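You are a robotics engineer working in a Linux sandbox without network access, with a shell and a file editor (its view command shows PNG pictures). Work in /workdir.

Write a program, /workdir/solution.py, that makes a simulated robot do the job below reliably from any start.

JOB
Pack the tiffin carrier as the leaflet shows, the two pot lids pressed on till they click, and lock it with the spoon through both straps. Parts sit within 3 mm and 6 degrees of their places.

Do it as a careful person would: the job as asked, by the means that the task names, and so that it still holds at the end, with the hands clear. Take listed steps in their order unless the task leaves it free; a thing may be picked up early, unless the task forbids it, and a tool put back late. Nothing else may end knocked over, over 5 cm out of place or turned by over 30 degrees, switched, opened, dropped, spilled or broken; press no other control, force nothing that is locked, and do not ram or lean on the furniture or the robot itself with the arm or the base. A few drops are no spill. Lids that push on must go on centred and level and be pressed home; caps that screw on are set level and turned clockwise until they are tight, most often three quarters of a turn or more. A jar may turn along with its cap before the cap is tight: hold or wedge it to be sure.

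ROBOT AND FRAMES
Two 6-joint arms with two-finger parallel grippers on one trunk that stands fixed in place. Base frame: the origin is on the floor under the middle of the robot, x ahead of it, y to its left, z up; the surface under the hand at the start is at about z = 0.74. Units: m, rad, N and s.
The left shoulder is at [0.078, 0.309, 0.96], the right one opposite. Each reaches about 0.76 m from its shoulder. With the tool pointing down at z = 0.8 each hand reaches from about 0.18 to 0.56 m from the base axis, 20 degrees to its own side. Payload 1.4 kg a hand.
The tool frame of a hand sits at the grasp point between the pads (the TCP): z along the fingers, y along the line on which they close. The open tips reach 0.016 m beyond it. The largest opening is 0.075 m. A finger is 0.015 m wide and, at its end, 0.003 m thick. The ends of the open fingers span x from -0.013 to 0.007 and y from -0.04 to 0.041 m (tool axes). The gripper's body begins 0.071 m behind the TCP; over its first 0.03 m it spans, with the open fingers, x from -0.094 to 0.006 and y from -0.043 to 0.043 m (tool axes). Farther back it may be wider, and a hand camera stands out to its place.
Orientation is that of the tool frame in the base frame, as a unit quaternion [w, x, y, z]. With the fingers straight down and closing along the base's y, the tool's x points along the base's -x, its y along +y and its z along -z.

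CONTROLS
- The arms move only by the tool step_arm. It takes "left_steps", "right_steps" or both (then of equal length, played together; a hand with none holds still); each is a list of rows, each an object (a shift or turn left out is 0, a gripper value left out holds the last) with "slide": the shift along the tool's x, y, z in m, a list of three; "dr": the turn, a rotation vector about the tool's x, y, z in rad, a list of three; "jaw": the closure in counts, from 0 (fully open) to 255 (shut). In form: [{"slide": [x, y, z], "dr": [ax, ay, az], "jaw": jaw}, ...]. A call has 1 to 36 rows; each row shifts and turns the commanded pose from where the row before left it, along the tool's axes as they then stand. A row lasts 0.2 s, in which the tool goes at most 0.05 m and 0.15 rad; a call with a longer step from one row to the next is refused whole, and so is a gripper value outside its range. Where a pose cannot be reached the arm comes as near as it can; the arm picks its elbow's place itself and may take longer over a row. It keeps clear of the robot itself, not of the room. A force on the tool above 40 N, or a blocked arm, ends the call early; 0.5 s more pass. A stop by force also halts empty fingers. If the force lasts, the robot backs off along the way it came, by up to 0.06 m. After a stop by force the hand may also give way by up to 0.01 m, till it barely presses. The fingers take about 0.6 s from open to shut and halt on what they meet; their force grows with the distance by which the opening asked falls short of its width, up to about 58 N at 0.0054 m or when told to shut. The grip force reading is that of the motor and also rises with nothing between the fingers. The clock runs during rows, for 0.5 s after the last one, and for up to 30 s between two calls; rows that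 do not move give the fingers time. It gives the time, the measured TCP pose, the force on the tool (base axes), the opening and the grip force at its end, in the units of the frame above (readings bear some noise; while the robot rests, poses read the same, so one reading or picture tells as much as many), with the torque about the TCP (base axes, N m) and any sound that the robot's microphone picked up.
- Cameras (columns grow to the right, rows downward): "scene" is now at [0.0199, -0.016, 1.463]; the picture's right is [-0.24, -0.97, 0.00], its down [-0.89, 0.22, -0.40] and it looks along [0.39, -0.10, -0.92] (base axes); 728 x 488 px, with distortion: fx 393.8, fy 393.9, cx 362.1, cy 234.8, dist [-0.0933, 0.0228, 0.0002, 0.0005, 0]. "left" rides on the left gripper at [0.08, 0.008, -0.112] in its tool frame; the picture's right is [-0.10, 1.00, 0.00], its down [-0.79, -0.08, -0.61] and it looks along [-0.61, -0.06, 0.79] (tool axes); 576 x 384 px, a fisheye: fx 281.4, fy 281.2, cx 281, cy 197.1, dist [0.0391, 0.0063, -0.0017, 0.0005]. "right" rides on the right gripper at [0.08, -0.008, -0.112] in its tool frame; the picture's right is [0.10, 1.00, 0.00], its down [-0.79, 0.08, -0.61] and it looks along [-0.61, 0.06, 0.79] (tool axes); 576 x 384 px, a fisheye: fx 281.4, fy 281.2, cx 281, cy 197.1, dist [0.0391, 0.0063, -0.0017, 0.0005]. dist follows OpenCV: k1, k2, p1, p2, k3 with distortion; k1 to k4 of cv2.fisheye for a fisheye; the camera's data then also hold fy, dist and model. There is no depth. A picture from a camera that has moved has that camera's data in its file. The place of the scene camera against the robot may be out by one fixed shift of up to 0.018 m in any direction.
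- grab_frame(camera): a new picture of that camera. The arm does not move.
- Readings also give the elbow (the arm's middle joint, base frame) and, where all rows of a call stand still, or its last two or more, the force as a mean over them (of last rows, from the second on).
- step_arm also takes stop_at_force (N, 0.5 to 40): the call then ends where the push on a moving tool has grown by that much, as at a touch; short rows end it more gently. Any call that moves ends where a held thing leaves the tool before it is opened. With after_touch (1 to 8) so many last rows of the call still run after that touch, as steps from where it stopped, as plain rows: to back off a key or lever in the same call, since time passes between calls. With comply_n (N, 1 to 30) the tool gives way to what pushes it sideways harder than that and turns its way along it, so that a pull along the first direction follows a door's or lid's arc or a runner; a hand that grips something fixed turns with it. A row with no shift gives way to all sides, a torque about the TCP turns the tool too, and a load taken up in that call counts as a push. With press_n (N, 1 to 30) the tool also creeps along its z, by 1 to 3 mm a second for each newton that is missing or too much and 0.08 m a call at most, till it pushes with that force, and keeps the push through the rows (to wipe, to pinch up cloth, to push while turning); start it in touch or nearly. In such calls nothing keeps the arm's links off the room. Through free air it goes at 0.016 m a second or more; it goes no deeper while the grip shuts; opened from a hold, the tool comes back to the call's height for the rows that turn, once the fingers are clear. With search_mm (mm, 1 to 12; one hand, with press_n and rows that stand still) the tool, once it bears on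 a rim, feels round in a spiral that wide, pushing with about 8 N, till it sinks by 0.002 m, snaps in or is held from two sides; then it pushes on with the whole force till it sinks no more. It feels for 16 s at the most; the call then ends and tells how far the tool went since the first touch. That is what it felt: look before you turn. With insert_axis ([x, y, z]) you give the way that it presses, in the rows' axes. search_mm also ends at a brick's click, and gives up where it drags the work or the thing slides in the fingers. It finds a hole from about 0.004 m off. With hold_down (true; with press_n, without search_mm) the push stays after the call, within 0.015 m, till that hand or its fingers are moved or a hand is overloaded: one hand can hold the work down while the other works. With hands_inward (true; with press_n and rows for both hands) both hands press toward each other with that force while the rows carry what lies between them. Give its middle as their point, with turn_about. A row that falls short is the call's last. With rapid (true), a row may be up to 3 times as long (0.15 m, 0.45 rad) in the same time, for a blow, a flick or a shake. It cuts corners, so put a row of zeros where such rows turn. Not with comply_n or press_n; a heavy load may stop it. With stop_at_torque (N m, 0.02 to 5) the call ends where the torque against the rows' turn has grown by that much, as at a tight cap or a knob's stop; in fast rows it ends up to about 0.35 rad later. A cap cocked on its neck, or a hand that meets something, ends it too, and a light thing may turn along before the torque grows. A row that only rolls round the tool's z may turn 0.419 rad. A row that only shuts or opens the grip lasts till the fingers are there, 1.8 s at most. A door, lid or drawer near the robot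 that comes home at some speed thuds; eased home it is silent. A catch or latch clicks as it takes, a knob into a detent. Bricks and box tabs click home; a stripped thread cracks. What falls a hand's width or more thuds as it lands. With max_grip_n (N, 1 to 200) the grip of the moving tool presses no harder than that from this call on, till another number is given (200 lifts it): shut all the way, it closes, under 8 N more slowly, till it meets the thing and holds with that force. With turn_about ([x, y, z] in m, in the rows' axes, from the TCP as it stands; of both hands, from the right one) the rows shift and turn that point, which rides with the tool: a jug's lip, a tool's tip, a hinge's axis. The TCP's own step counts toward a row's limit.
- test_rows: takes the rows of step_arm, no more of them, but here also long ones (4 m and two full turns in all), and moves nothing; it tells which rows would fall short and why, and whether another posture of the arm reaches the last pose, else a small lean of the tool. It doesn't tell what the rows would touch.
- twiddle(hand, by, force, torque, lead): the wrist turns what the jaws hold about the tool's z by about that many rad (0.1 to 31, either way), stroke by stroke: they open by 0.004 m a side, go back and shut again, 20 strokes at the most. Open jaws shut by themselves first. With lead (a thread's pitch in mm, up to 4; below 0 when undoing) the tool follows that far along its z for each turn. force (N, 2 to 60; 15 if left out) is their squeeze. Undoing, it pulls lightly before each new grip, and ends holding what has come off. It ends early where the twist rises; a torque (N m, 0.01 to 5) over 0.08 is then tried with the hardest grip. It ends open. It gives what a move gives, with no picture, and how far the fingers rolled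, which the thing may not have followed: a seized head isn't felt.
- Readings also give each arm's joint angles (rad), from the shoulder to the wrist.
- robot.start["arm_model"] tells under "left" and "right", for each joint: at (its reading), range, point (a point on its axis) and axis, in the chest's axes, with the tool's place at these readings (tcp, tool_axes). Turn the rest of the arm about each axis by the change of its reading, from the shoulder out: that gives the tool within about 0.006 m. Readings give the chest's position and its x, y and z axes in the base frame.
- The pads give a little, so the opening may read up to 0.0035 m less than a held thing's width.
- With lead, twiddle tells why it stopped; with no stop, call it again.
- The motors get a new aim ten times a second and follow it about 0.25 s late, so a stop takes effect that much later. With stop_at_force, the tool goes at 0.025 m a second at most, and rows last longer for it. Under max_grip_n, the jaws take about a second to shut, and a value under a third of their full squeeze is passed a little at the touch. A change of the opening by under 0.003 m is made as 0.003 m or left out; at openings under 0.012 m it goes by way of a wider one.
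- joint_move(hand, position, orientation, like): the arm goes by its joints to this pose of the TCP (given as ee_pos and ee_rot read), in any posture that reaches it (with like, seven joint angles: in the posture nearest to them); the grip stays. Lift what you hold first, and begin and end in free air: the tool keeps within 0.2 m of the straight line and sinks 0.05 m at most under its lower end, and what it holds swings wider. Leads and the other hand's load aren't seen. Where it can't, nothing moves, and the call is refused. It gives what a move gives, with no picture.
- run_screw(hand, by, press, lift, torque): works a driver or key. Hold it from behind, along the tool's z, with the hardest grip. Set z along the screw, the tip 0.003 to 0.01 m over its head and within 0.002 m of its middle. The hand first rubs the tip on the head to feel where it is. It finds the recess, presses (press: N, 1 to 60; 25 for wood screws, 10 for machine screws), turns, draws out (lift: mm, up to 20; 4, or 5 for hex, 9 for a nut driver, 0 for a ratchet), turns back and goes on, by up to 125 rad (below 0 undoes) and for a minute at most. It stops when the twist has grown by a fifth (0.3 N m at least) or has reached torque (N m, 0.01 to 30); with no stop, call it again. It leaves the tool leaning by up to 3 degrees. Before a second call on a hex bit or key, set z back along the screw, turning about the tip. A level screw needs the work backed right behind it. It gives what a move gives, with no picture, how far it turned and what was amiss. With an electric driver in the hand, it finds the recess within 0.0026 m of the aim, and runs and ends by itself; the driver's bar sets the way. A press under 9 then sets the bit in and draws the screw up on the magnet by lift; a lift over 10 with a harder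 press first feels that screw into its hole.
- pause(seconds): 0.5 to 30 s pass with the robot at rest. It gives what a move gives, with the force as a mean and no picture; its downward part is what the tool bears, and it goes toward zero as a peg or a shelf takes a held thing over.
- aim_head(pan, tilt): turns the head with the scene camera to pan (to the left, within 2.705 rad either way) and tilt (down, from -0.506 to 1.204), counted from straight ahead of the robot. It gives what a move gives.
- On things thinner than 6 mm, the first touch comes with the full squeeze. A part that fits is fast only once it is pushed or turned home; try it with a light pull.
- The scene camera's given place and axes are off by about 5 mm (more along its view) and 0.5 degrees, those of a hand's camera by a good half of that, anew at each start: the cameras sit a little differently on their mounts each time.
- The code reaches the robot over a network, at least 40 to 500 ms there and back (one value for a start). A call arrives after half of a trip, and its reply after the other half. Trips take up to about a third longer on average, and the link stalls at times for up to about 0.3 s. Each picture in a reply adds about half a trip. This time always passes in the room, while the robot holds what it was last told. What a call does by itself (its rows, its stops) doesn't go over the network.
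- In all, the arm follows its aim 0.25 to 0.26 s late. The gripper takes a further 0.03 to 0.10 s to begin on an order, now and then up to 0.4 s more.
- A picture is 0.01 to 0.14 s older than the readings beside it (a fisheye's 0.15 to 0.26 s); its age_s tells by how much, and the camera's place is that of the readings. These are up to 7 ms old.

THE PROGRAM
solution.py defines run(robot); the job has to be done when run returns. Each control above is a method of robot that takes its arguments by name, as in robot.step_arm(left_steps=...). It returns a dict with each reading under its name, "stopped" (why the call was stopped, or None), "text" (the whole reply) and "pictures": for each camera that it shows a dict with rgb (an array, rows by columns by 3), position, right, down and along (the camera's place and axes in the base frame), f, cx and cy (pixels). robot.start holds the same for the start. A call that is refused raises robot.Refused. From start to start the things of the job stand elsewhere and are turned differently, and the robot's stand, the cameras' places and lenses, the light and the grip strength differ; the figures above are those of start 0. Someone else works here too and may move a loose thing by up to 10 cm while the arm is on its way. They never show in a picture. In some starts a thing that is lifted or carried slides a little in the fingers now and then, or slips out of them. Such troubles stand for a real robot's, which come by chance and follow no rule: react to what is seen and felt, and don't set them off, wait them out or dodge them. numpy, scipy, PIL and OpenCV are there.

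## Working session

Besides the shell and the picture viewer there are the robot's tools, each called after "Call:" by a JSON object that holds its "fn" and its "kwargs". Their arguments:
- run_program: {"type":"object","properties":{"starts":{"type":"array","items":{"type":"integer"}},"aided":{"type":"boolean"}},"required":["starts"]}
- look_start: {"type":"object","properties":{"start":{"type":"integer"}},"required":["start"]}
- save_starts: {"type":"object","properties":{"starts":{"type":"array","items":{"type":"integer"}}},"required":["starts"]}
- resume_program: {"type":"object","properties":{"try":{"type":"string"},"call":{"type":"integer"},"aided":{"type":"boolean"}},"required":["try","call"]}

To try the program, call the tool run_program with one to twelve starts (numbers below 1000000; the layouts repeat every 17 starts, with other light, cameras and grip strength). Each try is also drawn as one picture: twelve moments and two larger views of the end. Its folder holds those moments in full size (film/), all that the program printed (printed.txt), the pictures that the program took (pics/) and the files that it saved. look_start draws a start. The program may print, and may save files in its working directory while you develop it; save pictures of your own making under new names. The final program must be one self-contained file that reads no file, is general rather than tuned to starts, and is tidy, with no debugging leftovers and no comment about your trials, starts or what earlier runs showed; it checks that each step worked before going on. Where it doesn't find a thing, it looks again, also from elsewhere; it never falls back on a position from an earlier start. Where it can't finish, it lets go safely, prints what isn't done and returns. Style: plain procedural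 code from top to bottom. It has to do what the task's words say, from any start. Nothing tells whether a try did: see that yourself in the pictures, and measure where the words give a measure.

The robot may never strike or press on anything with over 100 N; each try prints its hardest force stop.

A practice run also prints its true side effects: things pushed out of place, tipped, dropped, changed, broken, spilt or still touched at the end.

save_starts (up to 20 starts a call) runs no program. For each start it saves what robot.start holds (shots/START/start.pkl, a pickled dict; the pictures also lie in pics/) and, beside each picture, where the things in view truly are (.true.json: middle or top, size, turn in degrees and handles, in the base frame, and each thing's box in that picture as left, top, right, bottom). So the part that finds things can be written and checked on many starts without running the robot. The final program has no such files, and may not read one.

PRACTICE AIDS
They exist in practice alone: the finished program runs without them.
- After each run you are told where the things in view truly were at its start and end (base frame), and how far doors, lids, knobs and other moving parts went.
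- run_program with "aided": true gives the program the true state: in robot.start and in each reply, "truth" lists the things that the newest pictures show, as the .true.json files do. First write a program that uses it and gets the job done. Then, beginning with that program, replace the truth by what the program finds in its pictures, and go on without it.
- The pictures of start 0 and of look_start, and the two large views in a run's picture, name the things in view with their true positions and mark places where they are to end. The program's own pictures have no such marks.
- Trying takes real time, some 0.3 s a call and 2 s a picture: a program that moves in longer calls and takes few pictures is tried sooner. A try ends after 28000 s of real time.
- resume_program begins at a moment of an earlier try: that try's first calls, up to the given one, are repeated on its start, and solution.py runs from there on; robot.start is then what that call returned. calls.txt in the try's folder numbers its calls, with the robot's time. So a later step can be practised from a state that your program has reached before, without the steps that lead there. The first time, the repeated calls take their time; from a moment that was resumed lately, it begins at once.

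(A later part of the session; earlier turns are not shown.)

```bash
cd /workdir; cat src/p1_math.py src/p2_models.py
```

```text
"""Pack a tiffin carrier with two soft arms.

The leaflet's order: frame, rice tier, inner lid, curry tier, inner lid, chapati tier, inner lid,
empty tier, two pots, their lids, top lid, handle, spoon.

One Kalman filter holds the pose of every part and the errors of the arms and cameras; each picture
updates it by fitting the parts' outlines. Grasps and paths are searched against a model of the
hands. Poses are 4x4 matrices in metres; the shapes of parts and hands are given in millimetres.
"""
import contextlib
import itertools

import cv2
import numpy as np
from scipy.ndimage import binary_erosion
from scipy.sparse.csgraph import dijkstra
from scipy.spatial import ConvexHull
from scipy.spatial.distance import cdist
from scipy.spatial.transform import Rotation

MM = 0.001
DEG = np.pi / 180
TABLE = 0.74
HANDS = ('left', 'right')
SIDE = {'left': 1, 'right': -1}
OTHER = {'left': 'right', 'right': 'left'}
rng = np.random.default_rng(0)


class Trouble(Exception):
    """A step that did not work out."""


# ---------------------------------------------------------------- poses

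def shift(x=0.0, y=0.0, z=0.0):
    x, y, z = np.broadcast_arrays(x, y, z)
    T = np.zeros(x.shape + (4, 4)) + np.eye(4)
    T[..., 0, 3], T[..., 1, 3], T[..., 2, 3] = x, y, z
    return T


def turn(axis, angle):
    i, j = {'x': (1, 2), 'y': (2, 0), 'z': (0, 1)}[axis]
    T = np.zeros(np.shape(angle) + (4, 4)) + np.eye(4)
    T[..., i, i] = T[..., j, j] = np.cos(angle)
    T[..., j, i] = np.sin(angle)
    T[..., i, j] = -np.sin(angle)
    return T


def inverse(T):
    out = np.zeros_like(T)
    out[..., :3, :3] = np.swapaxes(T[..., :3, :3], -1, -2)
    out[..., :3, 3] = -(out[..., :3, :3] @ T[..., :3, 3:])[..., 0]
    out[..., 3, 3] = 1
    return out


def apply(T, points):
    return points @ np.swapaxes(T[..., :3, :3], -1, -2) + T[..., None, :3, 3]


def to_pose(six):
    T = shift(*six[:3])
    T[:3, :3] = cv2.Rodrigues(np.array(six[3:], float))[0]
    return T


def to_six(T):
    return np.concatenate([T[..., :3, 3], Rotation.from_matrix(T[..., :3, :3]).as_rotvec()], -1)


def adjoint(T):
    """Carries a small motion (shift, turn) from the axes of T to the axes that T is given in."""
    A = np.zeros((6, 6))
    A[:3, :3] = A[3:, 3:] = T[:3, :3]
    A[:3, 3:] = np.cross(T[:3, 3], T[:3, :3].T).T
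    return A


def heading(T):
    return np.arctan2(T[..., 1, 0], T[..., 0, 0])


def tilt(T):
    return np.arccos(np.clip(T[..., 2, 2], -1, 1))


def upright(T):
    return shift(*T[:3, 3]) @ turn('z', heading(T))


def wrap(angle, period=2 * np.pi):
    return (angle + period / 2) % period - period / 2


def unit(v):
    return v / (np.linalg.norm(v, axis=-1, keepdims=True) + 1e-12)


def spread(sideways, up, tilt_deg, yaw_deg):
    return np.array([sideways * MM, sideways * MM, up * MM, tilt_deg * DEG, tilt_deg * DEG, yaw_deg * DEG])


def grid(*axes):
    return [g.ravel() for g in np.meshgrid(*axes, indexing='ij')]


# ---------------------------------------------------------------- the arms' geometry

DOWN = np.diag([-1.0, 1.0, -1.0, 1.0])
SHOULDER = {hand: shift(0.06, 0.3 * side, 0.96) for hand, side in SIDE.items()}
UPPER, FORE, CRANK, WRIST = 0.264, np.hypot(0.245, 0.06), np.arctan2(0.06, 0.245), 0.074
TOOL = shift(-0.044, 0, -0.1663) @ DOWN
PINCH = shift(z=0.009)
MOUNT = {'left': to_pose([0.08, 0.008, -0.112, -0.4967, -0.5478, 1.6014]),
         'right': to_pose([0.08, -0.008, -0.112, -0.5337, -0.4841, 1.4151])}
LOWEST = np.array([-2.0, -1.2, CRANK + 0.35, -1.535, 0.035, -2.059])
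HIGHEST = np.array([2.0, 2.05, 3.05, 1.535, 3.106, 2.059])
LINK_MASSES = [(1, 1.3, (0, 0, 0.132)), (2, 1.0, (0.13, 0, 0.05)), (3, 0.45, (0, 0, -0.05)),
               (4, 0.35, (0, 0, -0.03)), (5, 0.75, (-0.02, 0, -0.08))]


def links(hand, q):
    """The frames of the six joints and of the tool, for one or many sets of joint angles."""
    side, square = SIDE[hand], np.pi / 2
    q = np.moveaxis(q, -1, 0)
    steps = [SHOULDER[hand] @ turn('z', -side * q[0]),
             shift(0.02) @ turn('y', q[1]),
             shift(z=UPPER) @ turn('y', q[2] - square),
             shift(0.245, 0, 0.06) @ turn('y', q[3] - square),
             shift(z=-WRIST) @ turn('x', side * (q[4] - square)),
             turn('z', side * q[5]), TOOL]
    return list(itertools.accumulate(steps, np.matmul))


def joint_twists(hand, frames):
    """The motion (shift at the origin, turn) that each joint gives the tool, one row a joint."""
    signs = np.array([-SIDE[hand], 1, 1, 1, SIDE[hand], SIDE[hand]])[:, None]
    axes = signs * np.stack([F[..., :3, i] for F, i in zip(frames, (2, 1, 1, 1, 0, 2))], -2)
    points = np.stack([F[..., :3, 3] for F in frames[:6]], -2)
    return np.concatenate([np.cross(points, axes), axes], -1)


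def torques(twists, point, force):
    wrench = np.concatenate([np.broadcast_to(force, point.shape), np.cross(point, force)], -1)
    return (twists @ wrench[..., None])[..., 0]


def own_weight(frames, twists):
    total = 0
    for link, mass, middle in LINK_MASSES:
        point = apply(frames[link], np.array([middle]))[..., 0, :]
        total = total + torques(twists, point, (0, 0, -9.81 * mass)) * (np.arange(6) <= link)
    return total


def joints_for(hand, T):
    """Joint angles that give the tool's pose; out of reach, the elbow is left straight."""
    side = SIDE[hand]
    wrist = inverse(SHOULDER[hand]) @ T @ inverse(TOOL)
    swing = np.arctan2(wrist[..., 1, 3], wrist[..., 0, 3])
    local = turn('z', -swing) @ wrist
    along = -local[..., :3, 2]
    aside = np.arcsin(np.clip(along[..., 1], -1, 1))
    pitch = np.arctan2(along[..., 0], along[..., 2]) % (2 * np.pi)
    out = local[..., 0, 3] - 0.02 - WRIST * np.sin(pitch)
    up = local[..., 2, 3] - WRIST * np.cos(pitch)
    bend = np.arccos(np.clip((out ** 2 + up ** 2 - UPPER ** 2 - FORE ** 2) / (2 * UPPER * FORE), -1, 1))
    lift = np.arctan2(out, up) - np.arctan2(FORE * np.sin(bend), UPPER + FORE * np.cos(bend))
    roll = heading(turn('x', -aside) @ turn('y', np.pi - pitch) @ local)
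    return np.stack([-side * swing, lift, bend + CRANK, pitch - lift - bend - CRANK,
                     np.pi / 2 + side * aside, side * roll], -1)


def joint_room(q):
    return np.minimum(q - LOWEST, HIGHEST - q).min(-1)


def pointing(yaw, lean):
    """The tool leaning from straight down toward the heading yaw, its closing line level."""
    return turn('z', yaw) @ turn('y', -lean) @ DOWN


# ---------------------------------------------------------------- shapes
# An outline is a list of edge samples, one row each: place, tangent, normal of the face that it
# bounds, the way out of that face, the colour (r, g, b) by which the face exceeds what lies beyond
# it (zeros: unknown), whether it shows only as a silhouette (-1: never as one), whether it has to be
# there, and the pixels by which blur moves it outward.

STEEL, DARK, ANY = (1, 0, 0), (-0.45, -0.55, -0.7), (0, 0, 0)
RED, GREEN = (1.4, -1.0, -0.2), (-0.4, 1.7, -1.1)
STEEL_HUE = (0.4, 0.19)
UP = np.array([0.0, 0.0, 1.0])


def edge(place, tangent, face, outward, colour, silhouette=False, needed=True, blur=0.0):
    columns = [np.broadcast_to(c, place.shape) for c in (place * MM, tangent, face, outward, colour)]
    return np.hstack(columns + [np.tile([silhouette, needed, blur], (len(place), 1))])


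def spokes(count):
    angle = (np.arange(count) + 0.5) * 2 * np.pi / count
    return np.c_[np.cos(angle), np.sin(angle), 0 * angle]


def circle_edge(radius, z, colour, y=0, hole=False, **flags):
    out = spokes(int(np.clip(2 * radius, 20, 80)))
    return edge(out * radius + (0, y, z), np.cross(UP, out), UP, -out if hole else out, colour, **flags)


def foot_edge(radius, z, colour, **flags):
    out = spokes(int(np.clip(2 * radius, 20, 80)))
    return edge(out * radius + (0, 0, z), np.cross(UP, out), out, -UP, colour, **flags)


def flank_edges(radius, heights, colour, **flags):
    """The two sides of an upright cylinder, wherever it is seen from."""
    out = np.repeat(spokes(36), len(heights), 0)
    place = out * radius + np.tile(heights, 36)[:, None] * UP
    before, after = apply(turn('z', -5 * DEG), out), apply(turn('z', 5 * DEG), out)
    return np.vstack([edge(place, UP, a, b, colour, True, **flags) for a, b in ((before, after), (after, before))])


def line_edge(start, end, count, face, outward, colour, **flags):
    start, end = np.array(start, float), np.array(end, float)
    place = start + (np.arange(count)[:, None] + 0.5) / count * (end - start)
    return edge(place, unit(end - start), face, unit(np.array(outward, float)), colour, **flags)


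def polygon_edges(corners, z, colour, gap, **flags):
    """A level face: corners counter-clockwise for its outline, clockwise for a hole in it."""
    parts = []
    for a, b in zip(corners, corners[1:]):
        count = max(1, round(np.hypot(b[0] - a[0], b[1] - a[1]) / gap))
        parts.append(line_edge((*a, z), (*b, z), count, UP, (b[1] - a[1], a[0] - b[0], 0), colour, **flags))
    return np.vstack(parts)


def plate_edges(top, thickness):
    """A plate with the given top face, before a background of any brightness; its sides lie in shade."""
    far, near = top.copy(), top.copy()
    far[:, 12:16], near[:, 15] = (0, 0, 0, 1), -1
    foot = moved(far, shift(z=-thickness * MM))
    foot[:, 6:9], foot[:, 9:12], foot[:, 16] = top[:, 9:12], -UP, 0
    return np.vstack([far, near, foot])


def moved(edges, T):
    out = edges.copy()
    out[:, :3] = apply(T, edges[:, :3])
    out[:, 3:12] = (edges[:, 3:12].reshape(-1, 3) @ T[:3, :3].T).reshape(-1, 9)
    return out


def both_ends(edges):
    return np.vstack([edges, moved(edges, turn('z', np.pi))])


def both_sides(edges):
    return np.vstack([edges, moved(edges, np.diag([1.0, -1.0, 1.0, 1.0]))])


def ring_points(radius, heights, gap=9):
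    out = spokes(max(8, int(2 * np.pi * radius / gap)))
    return np.vstack([out * radius + (0, 0, z) for z in heights]) * MM


def block_points(xs, ys, zs):
    return np.column_stack(grid(xs, ys, zs)) * MM


def disc_points(radii, z):
    return np.vstack([ring_points(radius, (z,), 6) for radius in radii])


def tier_shape(hue, empty=False):
    lug = polygon_edges([(57.5, 9.85), (65.9, 9.85), (65.9, 12.3), (57.5, 12.3)], 48, STEEL, 1.7, needed=False, blur=0.5)
    return dict(edges=[circle_edge(55.75, 50.7, STEEL, blur=0.73), both_ends(both_sides(lug)),
                       foot_edge(56.1, 5, ANY, needed=False)],
                walls=[(55, 2, 50)], discs=[(55, 3 if empty else 30)], radius=67, height=51,
                points=[ring_points(56, (51, 28), 7), block_points((-65, 65), (-11, 11), (47,))], girth=60,
                hold=(0, 55.2, 42), around=range(-60, 61, 12), facings=(0, 180), thickness=4, spare=8,
                mass=0.15 if empty else 0.3, period=np.pi, patch=disc_points((8, 16, 24, 32), 30), hue=hue)


def frame_shape():
    strap = []
    for x, face in ((62, (1, 0, 0)), (59, (-1, 0, 0))):
        side = line_edge((x, 8, 15), (x, 8, 218), 24, face, (0, 1, 0), ANY, silhouette=True, needed=False)
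        flat = line_edge((x, 8, 15), (x, 8, 218), 24, (0, 1, 0), face, ANY, silhouette=True, needed=False)
        bevel = line_edge((x, 8, 220), (x, 2.5, 228), 3, face, (0, 0.82, 0.57), ANY, silhouette=True, needed=False)
        slot = [line_edge((x, 5.5, 211), (x, 5.5, 215.5), 2, face, (0, -1, 0), ANY, needed=False),
                line_edge((x, 0, 216), (x, 5, 216), 2, face, -UP, ANY, needed=False)]
        strap += [both_ends(both_sides(part)) for part in (side, flat, bevel, *slot)]
    heights = np.r_[np.arange(12, 222, 11), 225]
    return dict(edges=[circle_edge(61.8, 3.3, STEEL, blur=0.23)] + strap, discs=[(56, 8)], radius=62, height=228,
                boxes=[((59.3, -7.5, 3), (61.7, 7.5, 221)), ((-61.7, -7.5, 3), (-59.3, 7.5, 221))],
                points=[ring_points(60, (6,)), block_points((-60.5, 60.5), (-8, 8), heights)],
                girth=62, hold=(60.5, 0, 185), facings=(90, -90), thickness=4, spare=8.5, mass=0.25, period=np.pi,
                patch=disc_points((20, 40), 3))


def inner_lid_shape():
    return dict(edges=[circle_edge(52.2, 2.4, STEEL, blur=-0.15), circle_edge(8.9, 13.1, DARK, silhouette=True, blur=-0.35),
                       flank_edges(8.9, (5, 8.5, 12), DARK, blur=-0.15), foot_edge(9.1, 2, DARK, blur=-0.1)],
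                walls=[(7.3, 2, 14.5)], discs=[(51, 1.5), (7.3, 14.5)], radius=52, height=15,
                points=[ring_points(50, (2,), 20), ring_points(8, (14,))],
                girth=52, hold=(0, 0, 12), thickness=18, spare=8, mass=0.04, patch=disc_points((30, 42), 2))


def top_lid_shape():
    return dict(edges=[circle_edge(56.1, 8.7, STEEL, blur=0.1), circle_edge(19.2, 20.3, ANY, needed=False),
                       flank_edges(19.2, (13, 17), ANY, needed=False)],
                walls=[(18.8, 9, 20.5)], discs=[(56, 8), (18.8, 20.5)], radius=57, height=21,
                points=[ring_points(56, (9,), 15), ring_points(19.5, (21,))],
                girth=57, hold=(0, 0, 18.5), thickness=38, spare=7, mass=0.08, patch=disc_points((35, 45), 9))


def cup_shape(radius, height, edges, hue, hold, mass):
    return dict(edges=edges, walls=[(radius - 0.7, 0.5, height - 0.5)], discs=[(radius - 0.7, height - 0.5)],
                radius=radius, height=height, points=[ring_points(radius, (height,), 7), block_points([0], [0], [height])],
                girth=radius, hold=(0, 0, hold), thickness=2 * radius, spare=5, mass=mass, grip=32,
                patch=disc_points((6, 12), height), hue=hue, pure=True)


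def pot_shape(colour, hue):
    """The glossy wall mirrors what is around it; only the rim has the pot's colour for sure."""
    rim = circle_edge(20.3, 26, colour)
    edges = [circle_edge(20.3, 26, colour, silhouette=True), foot_edge(20.3, 26, colour, needed=False),
             flank_edges(19.95, range(4, 25, 4), colour, needed=False)]
    return dict(cup_shape(20.3, 26, edges, hue, 22, 0.035), aloft=np.vstack([rim, moved(rim, turn('z', np.pi / 40))]))


def pot_lid_shape(colour, hue):
    edges = [circle_edge(22.6, 11, colour, silhouette=True), flank_edges(22.7, (2, 5.5, 9), colour, needed=False),
             foot_edge(22.6, 0, colour, needed=False), foot_edge(22.7, 10.8, colour, needed=False)]
    return dict(cup_shape(22.8, 11, edges, hue, 10, 0.006), sure=0.47)


def handle_shape():
    lying = shift(z=41 * MM) @ turn('y', np.pi / 2)
    plate = polygon_edges([(0, -15), (69, -15), (69, 15), (0, 15)], 3.4, STEEL, 5, blur=0.1)
    slot = polygon_edges([(57.7, -9), (57.7, 9), (63.2, 9), (63.2, -9), (57.7, -9)], 3.3, STEEL, 5, needed=False)
    bar = [moved(flank_edges(7.5, np.linspace(-30, 30, 9), DARK, needed=False), lying),
           both_ends(moved(circle_edge(7.5, 35, DARK, silhouette=True, needed=False), lying))]
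    return dict(edges=[both_ends(plate), both_ends(slot), *bar],
                aloft=np.vstack([both_ends(plate_edges(plate, 3.2)), both_ends(slot * (np.arange(18) != 12)), *bar]),
                boxes=[((-68, -14, 0.5), (68, 14, 2.3)), ((-34, -6, 35), (34, 6, 47))], radius=71, height=49,
                points=[block_points(np.linspace(-69, 69, 11), (-15, 15), (3,)),
                        block_points(np.linspace(-35, 35, 7), (-5, 5), (47,))],
                girth=18, hold=(0, 0, 39), rolls=range(-24, 25, 12), thickness=15, spare=8, mass=0.08, period=np.pi, sure=0.68,
                patch=block_points((-52, -48, -44, 44, 48, 52), (-10, -5, 0, 5, 10), (3,)))


def spoon_shape():
    angle = np.linspace(-160, 160, 25) * DEG
    bowl = list(zip(71.5 + 21 * np.cos(angle), 14 * np.sin(angle)))
    shaft = [(50, 4), (-85, 4), (-92.5, 2), (-92.5, -2), (-85, -4), (50, -4)]
    bowl, shaft = polygon_edges(bowl, 6, STEEL, 5, blur=0.1), polygon_edges(shaft, 6, STEEL, 4, blur=0.3)
    return dict(edges=[bowl, shaft], aloft=np.vstack([bowl * (np.arange(18) != 12), plate_edges(shaft, 2.5)]),
                boxes=[((-90, -3, 4), (55, 3, 5.3)), ((57, -9, 3), (86, 9, 5.3))], radius=93, height=6,
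                points=[block_points(np.linspace(-92, 92, 15), (0,), (6,)), block_points((71,), (-14, 14), (6,))],
                girth=14, hold=(71.5, 0, 2), facings=(0, 180), rolls=range(-8, 9, 4), thickness=28, spare=7, mass=0.025, period=2 * np.pi,
                creep=np.array([0.3 * MM, 0.05 * MM, 0.3 * MM, 0.3 * DEG, 0.6 * DEG, 0.08 * DEG]),
                raised=10, unsteady=spread(0, 5, 1.2, 0), nose=-90, tap=1.9, sure=0.8, patch=block_points(range(60, 85, 4), (-6, -3, 0, 3, 6), (6,)))


def finger_edges(hand):
    """The outline of the open fingers, as the hand's own camera sees it."""
    outer_path = [(7, 11), (7, -11), (7, -16), (7, -34), (7, -51), (7, -54), (7, -60)]
    inner_path = [(-9, 12), (-14, 7), (-20, 0), (-34, -15), (-48, -26)]
    parts = []
    for side, (outer, inner, tip) in zip((SIDE[hand], -SIDE[hand]), FINGER_OUTLINE):
        for path, ys, outward in ((outer_path, outer, side), (inner_path, inner, -side)):
            corners = [np.array((x, side * y, z)) for (x, z), y in zip(path, ys)]
            parts += [line_edge(a, b, int(abs(a[2] - b[2]) / 3), (1, 0, 0), (0, outward, 0), DARK)
                      for a, b in zip(corners, corners[1:])]
        parts.append(line_edge((5, side * 39, tip), (5, side * 37.5, tip), 2, (1, 0, 0), UP, DARK))
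    return np.vstack(parts)


FINGER_OUTLINE = [((40.4, 44.2, 45.7, 53.4, 60.2, 60.3, 60.4), (37.9, 38.0, 38.0, 39.0, 40.4), 16.3),
                  ((40.3, 44.2, 45.8, 53.4, 60.5, 62.0, 62.2), (38.1, 38.1, 38.2, 39.3, 41.1), 16.3)]
TIERS = ('rice tier', 'curry tier', 'chapati tier', 'empty tier')
INNER_LIDS = ('inner lid 1', 'inner lid 2', 'inner lid 3')
SHAPES = {'frame': frame_shape(), 'top lid': top_lid_shape(), 'handle': handle_shape(), 'spoon': spoon_shape(),
          'red pot': pot_shape(RED, (1.47, 0.39)), 'green pot': pot_shape(GREEN, (0.71, 0.84)),
          'red lid': pot_lid_shape(RED, (1.52, 0.23)), 'green lid': pot_lid_shape(GREEN, (0.35, 0.72)),
          'rice tier': tier_shape((0.58, 0.3)), 'curry tier': tier_shape((1.9, 1.33)),
          'chapati tier': tier_shape((1.1, 0.66)), 'empty tier': tier_shape(STEEL_HUE, empty=True),
          **{name: inner_lid_shape() for name in INNER_LIDS}}
SHAPES = {name: dict(shape, edges=np.vstack(shape['edges']), points=np.vstack(shape['points']))
          for name, shape in SHAPES.items()}


def convex(corners):
    """A convex piece: its bounding planes, and points along its edges."""
    corners = np.array(corners, float)
    planes = np.unique(ConvexHull(corners).equations.round(6), axis=0)
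    between = np.array([a + (b - a) * f for a, b in itertools.combinations(corners, 2) for f in (0.33, 0.67)])
    return dict(planes=planes, corners=corners, outline=np.vstack([corners, between]))


def finger_pieces(side):
    sections = [(16, -6, 2.5), (-12, -31, 7), (-30, -53, 15), (-45, -92, 22), (-68, -96, 27)]
    return [convex([(x * MM, side * y * MM, z * MM) for z, back, thick in pair for x in (back, 7) for y in (0, thick)])
            for pair in zip(sections, sections[1:])]


FINGERS = {side: finger_pieces(side) for side in (1, -1)}
PALM = convex(block_points((-96, 7), (-43, 43), (-84, -60)))


def hand_pieces(width):
    """The convex pieces of a gripper, each with its shift along the closing line."""
    return [(PALM, 0.0)] + [(piece, side * width / 2) for side in FINGERS for piece in FINGERS[side]]


def arm_rods(hand, frames):
    """The rest of an arm as rods with round ends: their starts, their ends and their radii."""
    eye = 8 * SIDE[hand]
    rods = [(1, (0, 0, 0), (0, 0, 264), 45), (2, (0, 0, 0), (40, 0, 55), 45), (2, (40, 0, 55), (245, 0, 60), 38),
            (3, (0, 0, 0), (62, 0, -74), 36), (3, (45, 0, -74), (68, 0, -74), 41),
            (6, (-44, 0, -90), (-44, 0, -180), 30), (6, (-82, 0, -88), (-60, 0, -88), 19),
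            (6, (-15, 0, -118), (80, eye, -118), 5), (6, (87, eye, -118), (88, eye, -118), 18)]
    ends = np.stack([apply(frames[link], np.array([a, b]) * MM) for link, a, b, _ in rods], -3)
    return ends[..., 0, :], ends[..., 1, :], np.array([rod[3] for rod in rods]) * MM
```

```bash
cd /workdir; cat src/p3_filter.py
```

```text
# ---------------------------------------------------------------- what is known, and how well
# The filter's state: for each arm the error of its base, its joints' offsets, their bending under
# weight, their present play and the error of its camera's mount; the scene camera's error; and
# for each part a correction of its pose on whatever carries it (table, hand or frame).

BLOCKS = [(hand, item) for hand in SIDE for item in ('base', 'offset', 'bend', 'play', 'mount')] + ['scene', *SHAPES]
AT = {key: slice(6 * i, 6 * i + 6) for i, key in enumerate(BLOCKS)}
SIZE = 6 * len(BLOCKS)
BENDING = np.array([0, 0.1, 0.2, 1, 1, 1])
PLAY = np.array([3, 2, 2, 3.5, 4, 4]) * 1e-3
belief, arms, things = {}, {}, {}


def forget(key, sigma):
    belief['x'][AT[key]] = 0
    belief['P'][AT[key], :] = belief['P'][:, AT[key]] = 0
    doubt(key, sigma)


def doubt(key, sigma, axes=np.eye(4)):
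    root = adjoint(axes) * sigma
    belief['P'][AT[key], AT[key]] += root @ root.T


def begin_belief():
    belief.update(x=np.zeros(SIZE), P=np.zeros((SIZE, SIZE)))
    things.clear()
    for hand in SIDE:
        doubt((hand, 'base'), spread(7, 5, 1.2, 1.2))
        doubt((hand, 'offset'), np.array([15, 20, 20, 35, 35, 35]) * 1e-3)
        doubt((hand, 'bend'), 0.012)
        belief['x'][AT[hand, 'bend']] = 0.01
        doubt((hand, 'play'), PLAY)
        doubt((hand, 'mount'), spread(1.7, 3.7, 0.27, 0.27))
    doubt('scene', spread(11, 13, 0.6, 0.6))


def loosen_play(hand, travel):
    """Joints that have moved may now lie anywhere in their play."""
    at, keep = AT[hand, 'play'], 0.99 * np.exp(-np.abs(travel) / 0.03)
    belief['x'][at] *= keep
    belief['P'][at, :] *= keep[:, None]
    belief['P'][:, at] *= keep
    doubt((hand, 'play'), PLAY * np.sqrt(1 - keep ** 2))


def set_thing(name, carrier, T, sigma):
    """Enters a part at the pose T on its carrier: 'table', a hand, or another part."""
    things[name] = dict(carrier=carrier, pose=T)
    forget(name, sigma)


def set_turned(name, T):
    """Gives a part new axes, at the pose T in its old ones."""
    at, back = AT[name], adjoint(inverse(T))
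    things[name]['pose'] = things[name]['pose'] @ to_pose(belief['x'][at]) @ T
    belief['x'][at] = 0
    belief['P'][at, :] = back @ belief['P'][at, :]
    belief['P'][:, at] = belief['P'][:, at] @ back.T
    for thing in things.values():
        if thing['carrier'] == name:
            thing['pose'] = inverse(T) @ thing['pose']


def base_error(hand):
    return SHOULDER[hand] @ to_pose(belief['x'][AT[hand, 'base']]) @ inverse(SHOULDER[hand])


def load_torques(hand, frames, twists):
    """The joint torques of what the hand carries and of the push that it exerts."""
    point = apply(frames[6], arms[hand]['load_at'][None])[..., 0, :]
    return torques(twists, point, arms[hand]['load'])


def joint_errors(hand, q):
    """True minus read joint angles, and the torques that bend the joints."""
    frames = links(hand, q)
    twists = joint_twists(hand, frames)
    bending = BENDING * (own_weight(frames, twists) + load_torques(hand, frames, twists))
    x = belief['x']
    return x[AT[hand, 'offset']] + x[AT[hand, 'play']] + x[AT[hand, 'bend']] * bending, bending


def readings_for(hand, T):
    """The joint readings at which the tool truly has the pose T."""
    q = joints_for(hand, inverse(base_error(hand)) @ T)
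    return q - joint_errors(hand, q)[0]


def true_links(hand, q):
    base = base_error(hand)
    return [base @ F for F in links(hand, q + joint_errors(hand, q)[0])]


def located(name):
    """The pose of a hand, a part or the table, and how it moves with the filter's state."""
    J = np.zeros((6, SIZE))
    if name == 'table':
        return shift(z=TABLE), J
    if name in SIDE:
        frames = true_links(name, arms[name]['q'])
        twists = joint_twists(name, frames).T
        J[:, AT[name, 'base']] = adjoint(SHOULDER[name])
        J[:, AT[name, 'offset']] = J[:, AT[name, 'play']] = twists
        J[:, AT[name, 'bend']] = twists * joint_errors(name, arms[name]['q'])[1]
        return frames[6], J
    return carried(located(things[name]['carrier']), things[name]['pose'], name)


def carried(carrier, pose, key):
    T = carrier[0] @ pose @ to_pose(belief['x'][AT[key]])
    J = carrier[1].copy()
    J[:, AT[key]] += adjoint(T)
    return T, J


def pose_of(name):
    return located(name)[0]


def relative(name, reference):
    return inverse(pose_of(reference)) @ pose_of(name)


def uncertainty(name, reference):
    """Standard deviations of a part's pose against another, in the part's own axes."""
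    T, J = located(name)
    J = adjoint(inverse(T)) @ (J - located(reference)[1])
    return np.sqrt(np.abs(np.diag(J @ belief['P'] @ J.T)))


def standing(name, sideways, yaw_deg):
    """The doubt about a part that stands on the table; the spoon may lie on its rest or beside it."""
    return spread(sideways, 0.2, 0.1, yaw_deg) + SHAPES[name].get('unsteady', 0)


def lay_flat(name):
    """Tells the filter that a part stands level on the table."""
    T, J = located(name)
    J = (adjoint(inverse(T)) @ J)[2:5]
    level = shift(z=TABLE - T[2, 3]) @ upright(T)
    gain = belief['P'] @ J.T @ np.linalg.inv(J @ belief['P'] @ J.T + np.diag(standing(name, 0, 0)[2:5] ** 2))
    belief['x'] += gain @ to_six(inverse(T) @ level)[2:5]
    belief['P'] -= gain @ J @ belief['P']


# ---------------------------------------------------------------- pictures

def prepare(picture, camera):
    picture = dict(picture, camera=camera)
    picture['image'] = cv2.GaussianBlur(picture['rgb'].astype(np.float32), (0, 0), 0.8)
    picture['given'] = shift(*picture['position'])
    axes = np.column_stack([picture['right'], picture['down'], picture['along']])
    picture['given'][:3, :3] = Rotation.from_matrix(axes).as_matrix()
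    return picture


def camera_located(picture):
    if picture['camera'] == 'scene':
        return carried((np.eye(4), np.zeros((6, SIZE))), picture['given'], 'scene')
    hand = picture['camera']
    return carried(located(hand), MOUNT[hand], (hand, 'mount'))


def project(picture, X):
    k = picture['dist']
    if picture['model'] == 'fisheye':
        r = np.hypot(X[..., 0], X[..., 1]) + 1e-12
        t = np.arctan2(r, X[..., 2])
        scale = t * np.polyval([k[3], k[2], k[1], k[0], 1], np.minimum(t * t, 2.5)) / r
        x, y = X[..., 0] * scale, X[..., 1] * scale
    else:
        a, b = np.moveaxis(X[..., :2] / np.maximum(X[..., 2:], 1e-3), -1, 0)
        r2 = a * a + b * b
        scale = np.polyval([k[4], k[1], k[0], 1], r2)
        x = a * scale + 2 * k[2] * a * b + k[3] * (r2 + 2 * a * a)
        y = b * scale + k[2] * (r2 + 2 * b * b) + 2 * k[3] * a * b
    return np.stack([picture['f'] * x + picture['cx'], picture['fy'] * y + picture['cy']], -1)


def sample(image, uv):
    return cv2.remap(image, np.clip(uv, -9, 9999).astype(np.float32), None, cv2.INTER_LINEAR)


def open_view(picture):
    """Pixels that show the room: inside the lens's circle and clear of the camera's own hand."""
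    rows, columns = picture['rgb'].shape[:2]
    clear = np.zeros((rows, columns), np.uint8)
    clear[3:-3, 3:-3] = 1
    hand = picture['camera']
    if hand in SIDE:
        v, u = np.indices(clear.shape)
        clear[np.hypot(u - picture['cx'], v - picture['cy']) > 1.06 * picture['f']] = 0
        if picture.get('fingers'):
            return clear
        eye = inverse(MOUNT[hand] @ to_pose(belief['x'][AT[hand, 'mount']]))
        for piece, aside in hand_pieces(arms[hand]['width']):
            uv = project(picture, apply(eye @ shift(y=aside), piece['outline']))
            cv2.fillConvexPoly(clear, cv2.convexHull(uv.round().astype(np.int32)), 0)
    return cv2.erode(clear, np.ones((5, 5), np.uint8))


def crosses_convex(planes, start, ends):
    """Which of the lines from start to the ends pass through a convex piece."""
    a, b = planes[:, :3] @ start + planes[:, 3], ends @ planes[:, :3].T + planes[:, 3]
    at = a / (a - b + 1e-12)
    enters = np.where(a > 0, np.where(b > 0, 2, at), 0).max(1)
    leaves = np.where((a <= 0) & (b > 0), at, 1).min(1)
    return enters < leaves


def crosses_shape(shape, start, ends):
    start, ends = start / MM, ends / MM
    way, hit = ends - start, np.zeros(len(ends), bool)
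    for radius, z in shape.get('discs', ()):
        t = (z - start[2]) / (way[:, 2] + 1e-9)
        hit |= (t > 0) & (t < 1) & (np.linalg.norm(start[:2] + t[:, None] * way[:, :2], axis=1) < radius)
    for radius, low, high in shape.get('walls', ()):
        a, b = (way[:, :2] ** 2).sum(1) + 1e-9, way[:, :2] @ start[:2]
        root = b * b - a * (start[:2] @ start[:2] - radius ** 2)
        for t in (-b + np.sqrt(np.abs(root)) * np.array([[-1], [1]])) / a:
            z = start[2] + t * way[:, 2]
            hit |= (root > 0) & (t > 0) & (t < 1) & (z > low) & (z < high)
    for low, high in shape.get('boxes', ()):
        hit |= crosses_convex(np.c_[np.vstack([-np.eye(3), np.eye(3)]), np.r_[low, np.negative(high)]], start, ends)
    return hit


def rod_distance(points, starts, ends):
    """Distances from points (..., n, 3) to rods (..., m, 3), as (..., n, m)."""
    way = (ends - starts)[..., None, :, :]
    to = points[..., :, None, :] - starts[..., None, :, :]
    t = np.clip((to * way).sum(-1) / ((way * way).sum(-1) + 1e-12), 0, 1)
    return np.linalg.norm(to - t[..., None] * way, axis=-1)


def blockers(camera):
    """Everything that can stand in a camera's view, with its present pose."""
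    parts = {name: inverse(pose_of(name)) for name in things}
    hands = [(hand, true_links(hand, arms[hand]['q'])) for hand in SIDE if hand != camera]
    return parts, hands


def hidden(points, eye, in_view):
    ends = points + unit(eye - points) * 1.5 * MM
    hit = np.zeros(len(points), bool)
    middle = points.mean(0, keepdims=True)
    extent = np.linalg.norm(points - middle, axis=1).max()
    for name, back in in_view[0].items():
        shape, local = SHAPES[name], apply(back, np.vstack([eye, middle]))
        if rod_distance(UP[None] * shape['height'] * MM / 2, local[:1], local[1:]) < extent + 0.14:
            hit |= crosses_shape(shape, local[0], apply(back, ends))
    for hand, frames in in_view[1]:
        for piece, aside in hand_pieces(arms[hand]['width']):
            back = inverse(frames[6] @ shift(y=aside))
            hit |= crosses_convex(piece['planes'] - (0, 0, 0, 2 * MM), apply(back, eye[None])[0], apply(back, ends))
        starts, stops, radii = arm_rods(hand, frames)
        balls = (starts + np.linspace(0, 1, 8)[:, None, None] * (stops - starts)).reshape(-1, 3)
        hit |= (rod_distance(balls, eye[None], ends) < np.tile(radii, 8)[:, None] + 3 * MM).any(0)
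    return hit


def outline_of(name):
    on_table = name not in things or things[name]['carrier'] == 'table'
    return SHAPES[name]['edges' if on_table or 'aloft' not in SHAPES[name] else 'aloft']


def facing(edges, T):
    """The edge samples that a camera can see on a lone part whose pose in it is T."""
    view = unit(inverse(T)[:3, 3] - edges[:, :3])
    return ((edges[:, 6:9] * view).sum(1) > 0) & (edges[:, 15] * (edges[:, 9:12] * view).sum(1) <= 0)


def in_picture(picture, edges, T):
    """Pixels and outward normals of edge samples, and their shift by a small motion of the part."""
    X = apply(T, edges[:, :3])
    uv = project(picture, X)
    slope = np.stack([project(picture, X + 1e-5 * axis) - uv for axis in np.eye(3)], -1) / 1e-5
    tangent, outward = [(slope @ (edges[:, i:i + 3] @ T[:3, :3].T)[..., None])[..., 0] for i in (3, 9)]
    normal = unit(tangent[:, ::-1] * (1, -1))
    normal *= np.where((normal * outward).sum(1) < 0, -1, 1)[:, None]
    along = (normal[:, None] @ slope)[:, 0]
    return uv + normal * edges[:, 17:18], normal, np.hstack([along, np.cross(X, along)]), slope


def visible_edges(picture, edges, T, eye, in_view):
    edges = edges[facing(edges, T)]
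    X = apply(T, edges[:, :3])
    edges = edges[(X[:, 2] > 0.02) & (sample(picture['clear'], project(picture, X)[None])[0] > 0)] if len(X) else edges
    if len(edges) and in_view:
        edges = edges[~hidden(apply(eye @ T, edges[:, :3]), eye[:3, 3], in_view)]
    return against_background(edges, eye @ T, eye[:3, 3]) if in_view else edges


def against_background(edges, T, eye):
    """Steel is known to be brighter than the table only; before wall or leaflet any contrast counts."""
    ray = apply(T, edges[:, :3]) - eye
    behind = eye + ray * ((TABLE - eye[2]) / np.minimum(ray[:, 2], -1e-6))[:, None]
    off_table = (behind[:, 0] > 0.62) | (behind[:, 0] < STAND_FRONT) | (behind[:, 1] < -0.75)
    silhouette = ((edges[:, 9:12] @ T[:3, :3].T) * ray).sum(1) > 0
    edges = edges.copy()
    edges[off_table & silhouette & (edges[:, 12] == 1), 12] = 0
    return edges


def contrast(picture, edges, uv, normal, half):
    """The step in colour across each edge sample, at the pixels uv (samples, places, 2)."""
    across = half * normal.reshape(len(uv), -1, 2)
    step = sample(picture['image'], uv - across) - sample(picture['image'], uv + across)
    colour = edges[:, None, 12:15]
    return np.where(colour.any(-1), (step * colour).sum(-1), np.linalg.norm(step, axis=-1) * 0.7)


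def best_shifts(picture, edges, uv, normal, scatter):
    """The few shifts in the picture, within the expected scatter, that suit an outline best."""
    reach = np.clip(3.5 * np.sqrt(np.diag(scatter)), 2, 50)
    stride = 1.0 if reach.max() < 15 else 1.5
    us, vs = [np.arange(-int(r / stride), int(r / stride) + 1) * stride for r in reach]
    shifts = np.column_stack(grid(us, vs))
    few = slice(None, None, len(edges) // 70 + 1)
    steps = contrast(picture, edges[few], uv[few, None] + shifts, normal[few], 1.5)
    weight = np.where(edges[few, 16], 1, 0.4)
    score = weight @ np.tanh(steps / 20) / weight.sum()
    score -= 0.01 * ((shifts @ np.linalg.inv(scatter + np.eye(2))) * shifts).sum(1)
    score = score.reshape(len(us), len(vs)).astype(np.float32)
    peaks = np.flatnonzero(score >= cv2.dilate(score, np.ones((5, 5), np.uint8)))
    return shifts[peaks[np.argsort(-score.ravel()[peaks])[:3]]]


def edge_offsets(picture, edges, uv, normal, reach):
    """How far along its normal each sample's edge is found, and how clearly (0 to 1)."""
    offsets = np.arange(-reach - 0.5, reach + 0.6, 0.5)
    steps = contrast(picture, edges, uv[:, None] + normal[:, None] * offsets[:, None], normal, 0.6)
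    middle = steps[:, 1:-1]
    peaks = np.where((middle >= steps[:, :-2]) & (middle >= steps[:, 2:]), middle, 0)
    best = np.argmax(np.sqrt(np.maximum(peaks, 0)) * np.exp(-0.7 * (offsets[1:-1] / reach) ** 2), 1)
    rows = np.arange(len(edges))
    a, b, c = steps[rows, best], steps[rows, best + 1], steps[rows, best + 2]
    place = offsets[best + 1] + 0.5 * np.clip(0.5 * (a - c) / (a - 2 * b + c - 1e-9), -0.5, 0.5)
    return place, np.clip((peaks[rows, best] - 2.5) / 4, 0, 1)


def fit_outline(picture, edges, T, prior, motion, reaches):
    """Refines the small motion that lays an outline on its edges; prior is its covariance."""
    for reach in reaches:
        uv, normal, J, _ = in_picture(picture, edges, to_pose(motion) @ T)
        offset, clarity = edge_offsets(picture, edges, uv, normal, reach)
        # blur widens or shifts a whole outline a little: three nuisance terms allow for that
        nuisance = np.c_[0.3 * np.ones(len(uv)), 0.12 * normal]
        A, wanted, residual = np.hstack([J, nuisance]), offset + J @ motion, offset
        covariance = np.eye(9)
        covariance[:6, :6] = prior
        for scale in (0.6 * reach, 0.35 * reach, 0.3 * reach):
            weight = clarity / (1 + (residual / scale) ** 2) ** 2 / 0.45 ** 2
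            H, b = A.T @ (A * weight[:, None]), A.T @ (weight * wanted)
            pull = np.linalg.solve(np.eye(9) + H @ covariance, b)
            residual = wanted - A @ covariance @ pull
        motion = (covariance @ pull)[:6]
    through = H[:6, 6:] @ np.linalg.inv(H[6:, 6:] + np.eye(3))
    found = clarity * (np.abs(residual) < 0.8)
    needed = edges[:, 16] if edges[:, 16].sum() >= 10 else np.ones(len(edges))
    return dict(motion=motion, H=H[:6, :6] - through @ H[6:, :6], pull=pull[:6], surprise=pull[:6] @ motion,
                found=found.sum(), share=found @ needed / needed.sum(), edges=edges, residual=residual, hits=found)


def match(picture, edges, where, in_view):
    """Looks for an outline near where the filter expects it; None if too little of it is in view."""
    eye, eye_slope = camera_located(picture)
    T = inverse(eye) @ where[0]
    J = adjoint(inverse(eye)) @ (where[1] - eye_slope)
    prior = J @ belief['P'] @ J.T
    seen = visible_edges(picture, edges, T, eye, in_view)
    if len(seen) < 14:
        return None
    uv, normal, normal_slope, slope = in_picture(picture, seen, T)
    X = apply(T, seen[:, :3])
    drift = np.concatenate([slope, np.cross(X[:, None], slope)], -1).mean(0)
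    scatter = drift @ prior @ drift.T
    wobble = np.sqrt(((normal_slope @ prior) * normal_slope).sum(1).max())
    starts, reaches = [np.zeros(6)], (2.5, 2, 1.5)
    if wobble > 1.0:
        gain = prior @ drift.T @ np.linalg.inv(scatter + 0.1 * np.eye(2))
        starts += [gain @ step for step in best_shifts(picture, seen, uv, normal, scatter)]
        reaches = (6, 4, 3, 2) if wobble > 3 else (3, 2)
    fits = [fit_outline(picture, seen, T, prior, start, reaches) for start in starts]
    fit = max(fits, key=lambda f: f['found'] * (1 - 0.005 * f['surprise']))
    if wobble > 1.0:
        seen = visible_edges(picture, edges, to_pose(fit['motion']) @ T, eye, None)
        if len(seen) and in_view:
            seen = against_background(seen[~hidden(apply(eye @ T, seen[:, :3]), eye[:3, 3], in_view)], eye @ T, eye[:3, 3])
        if len(seen) < 14:
            return None
        fit = fit_outline(picture, seen, T, prior, fit['motion'], (2, 1.5))
    return dict(fit, J=J, prior=prior, pose=to_pose(fit['motion']) @ T)


def refit(picture, name, pose, sigma, in_view):
    """Fits a part's outline from a guess at its pose in the room, whatever the filter holds of it."""
    eye = camera_located(picture)[0]
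    T = inverse(eye) @ pose
    prior = adjoint(T) @ np.diag(sigma ** 2) @ adjoint(T).T
    others = ({other: entry for other, entry in in_view[0].items() if other != name}, in_view[1])
    others[0][name] = inverse(pose)
    seen = visible_edges(picture, outline_of(name), T, eye, others)
    if len(seen) < 14:
        return dict(found=0, share=0)
    fit = fit_outline(picture, seen, T, prior, np.zeros(6), (4, 3, 2, 1.5))
    return dict(fit, pose=to_pose(fit['motion']) @ T, place=eye @ to_pose(fit['motion']) @ T)


def likeliest(picture, name, poses, edges, count):
    """Of many poses of a part in the room, the few distinct ones whose edges meet the most contrast."""
    Ts = inverse(camera_located(picture)[0]) @ poses
    uv, ahead, out = [np.swapaxes(project(picture, apply(Ts, edges[:, :3] + step)), 0, 1)
                      for step in (0, 1e-4 * edges[:, 3:6], 1e-4 * edges[:, 9:12])]
    normal = unit((ahead - uv)[..., ::-1] * (1, -1))
    normal *= np.sign((normal * (out - uv)).sum(-1, keepdims=True))
    score = (np.tanh(contrast(picture, edges, uv, normal, 1.5) / 20) * sample(picture['clear'], uv)).sum(0)
    chosen = []
    for _ in range(count):
        chosen.append(np.argmax(score))
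        score[np.linalg.norm(uv - uv[:, chosen[-1:]], axis=-1).mean(0) < 4] = -np.inf
    return poses[chosen]


def after_slip(picture, name, in_view):
    """The best fit of a held part, had it slid or swung between the fingers."""
    hand, T = pose_of(things[name]['carrier']) @ PINCH, pose_of(name)
    along, up, swing = grid(np.linspace(-1, 1, 17), np.linspace(-1, 1, 9), np.linspace(-1, 1, 7))
    slid = shift(0.012 * along * (name not in TIERS), 0, 0.008 * up) @ turn('y', 12 * DEG * swing)
    poses = hand @ slid @ inverse(hand) @ T @ turn('z', 16 * DEG * along * (name in TIERS))
    eye = camera_located(picture)[0]
    seen = visible_edges(picture, outline_of(name), inverse(eye) @ T, eye, in_view)
    guesses = likeliest(picture, name, poses, seen, 3) if len(seen) >= 14 else []
    return max((refit(picture, name, guess, spread(2, 2, 2, 3), in_view) for guess in guesses),
               key=lambda fit: fit['found'], default=dict(found=0))


def absorb(fit):
    spill = belief['P'] @ fit['J'].T
    belief['x'] += spill @ fit['pull']
    P = belief['P'] - spill @ np.linalg.solve(np.eye(6) + fit['H'] @ fit['prior'], fit['H']) @ spill.T
    belief['P'] = (P + P.T) / 2


def misses(fit):
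    return len(fit['edges']) - fit['found']


def convincing(fit, share=0.55):
    return fit is not None and fit['share'] > share and fit['found'] > 12 and fit['surprise'] < 30


def study(picture):
    """Updates the filter from a picture; tells for each part in view whether it was found."""
    picture['clear'] = open_view(picture)
    eye = camera_located(picture)[0]

    def prominence(name):
        X = apply(inverse(eye) @ pose_of(name), np.zeros((1, 3)))[0]
        return min(SHAPES[name]['radius'], 57) / np.linalg.norm(X) / (1 + 500 * uncertainty(name, 'table')[2])

    verdict, in_view = {}, blockers(picture['camera'])
    for name in sorted((name for name in things if not things[name].get('covered')), key=prominence, reverse=True):
        fit = match(picture, outline_of(name), located(name), in_view)
        hand = things[name]['carrier']
        if hand == picture['camera'] and fit is not None and misses(fit) > 6:
            other = after_slip(picture, name, in_view)
            if other['found'] > 1.08 * fit['found'] + 9 and other['share'] > 0.55 and misses(other) < misses(fit) - 6:
                note_slip(name, fit, other)
                set_thing(name, hand, inverse(pose_of(hand)) @ other['place'], spread(1.5, 1.5, 1.5, 1.5))
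                in_view = blockers(hand)
                fit = match(picture, outline_of(name), located(name), in_view)
        if fit is not None:
            verdict[name] = dict(fit, good=convincing(fit, 0.55 if outline_of(name) is SHAPES[name]['edges'] else 0.4))
            if verdict[name]['good']:
                absorb(fit)
                in_view = blockers(picture['camera']) if fit['surprise'] > 1 else in_view
    return verdict


def study_fingers(picture):
    """Finds how a camera sits on its hand, from the outline of the open fingers."""
    hand = picture['camera']
    picture['clear'] = open_view(dict(picture, fingers=True))
    fit = match(picture, finger_edges(hand), located(hand), None)
    if convincing(fit):
        absorb(fit)
    return fit


def note_slip(name, fit, other):
    print('   SLIP', name, round(fit['found']), round(other['found']), (to_six(inverse(pose_of(name)) @ other['place']) * (1e3, 1e3, 1e3, 57, 57, 57)).round(1))
```

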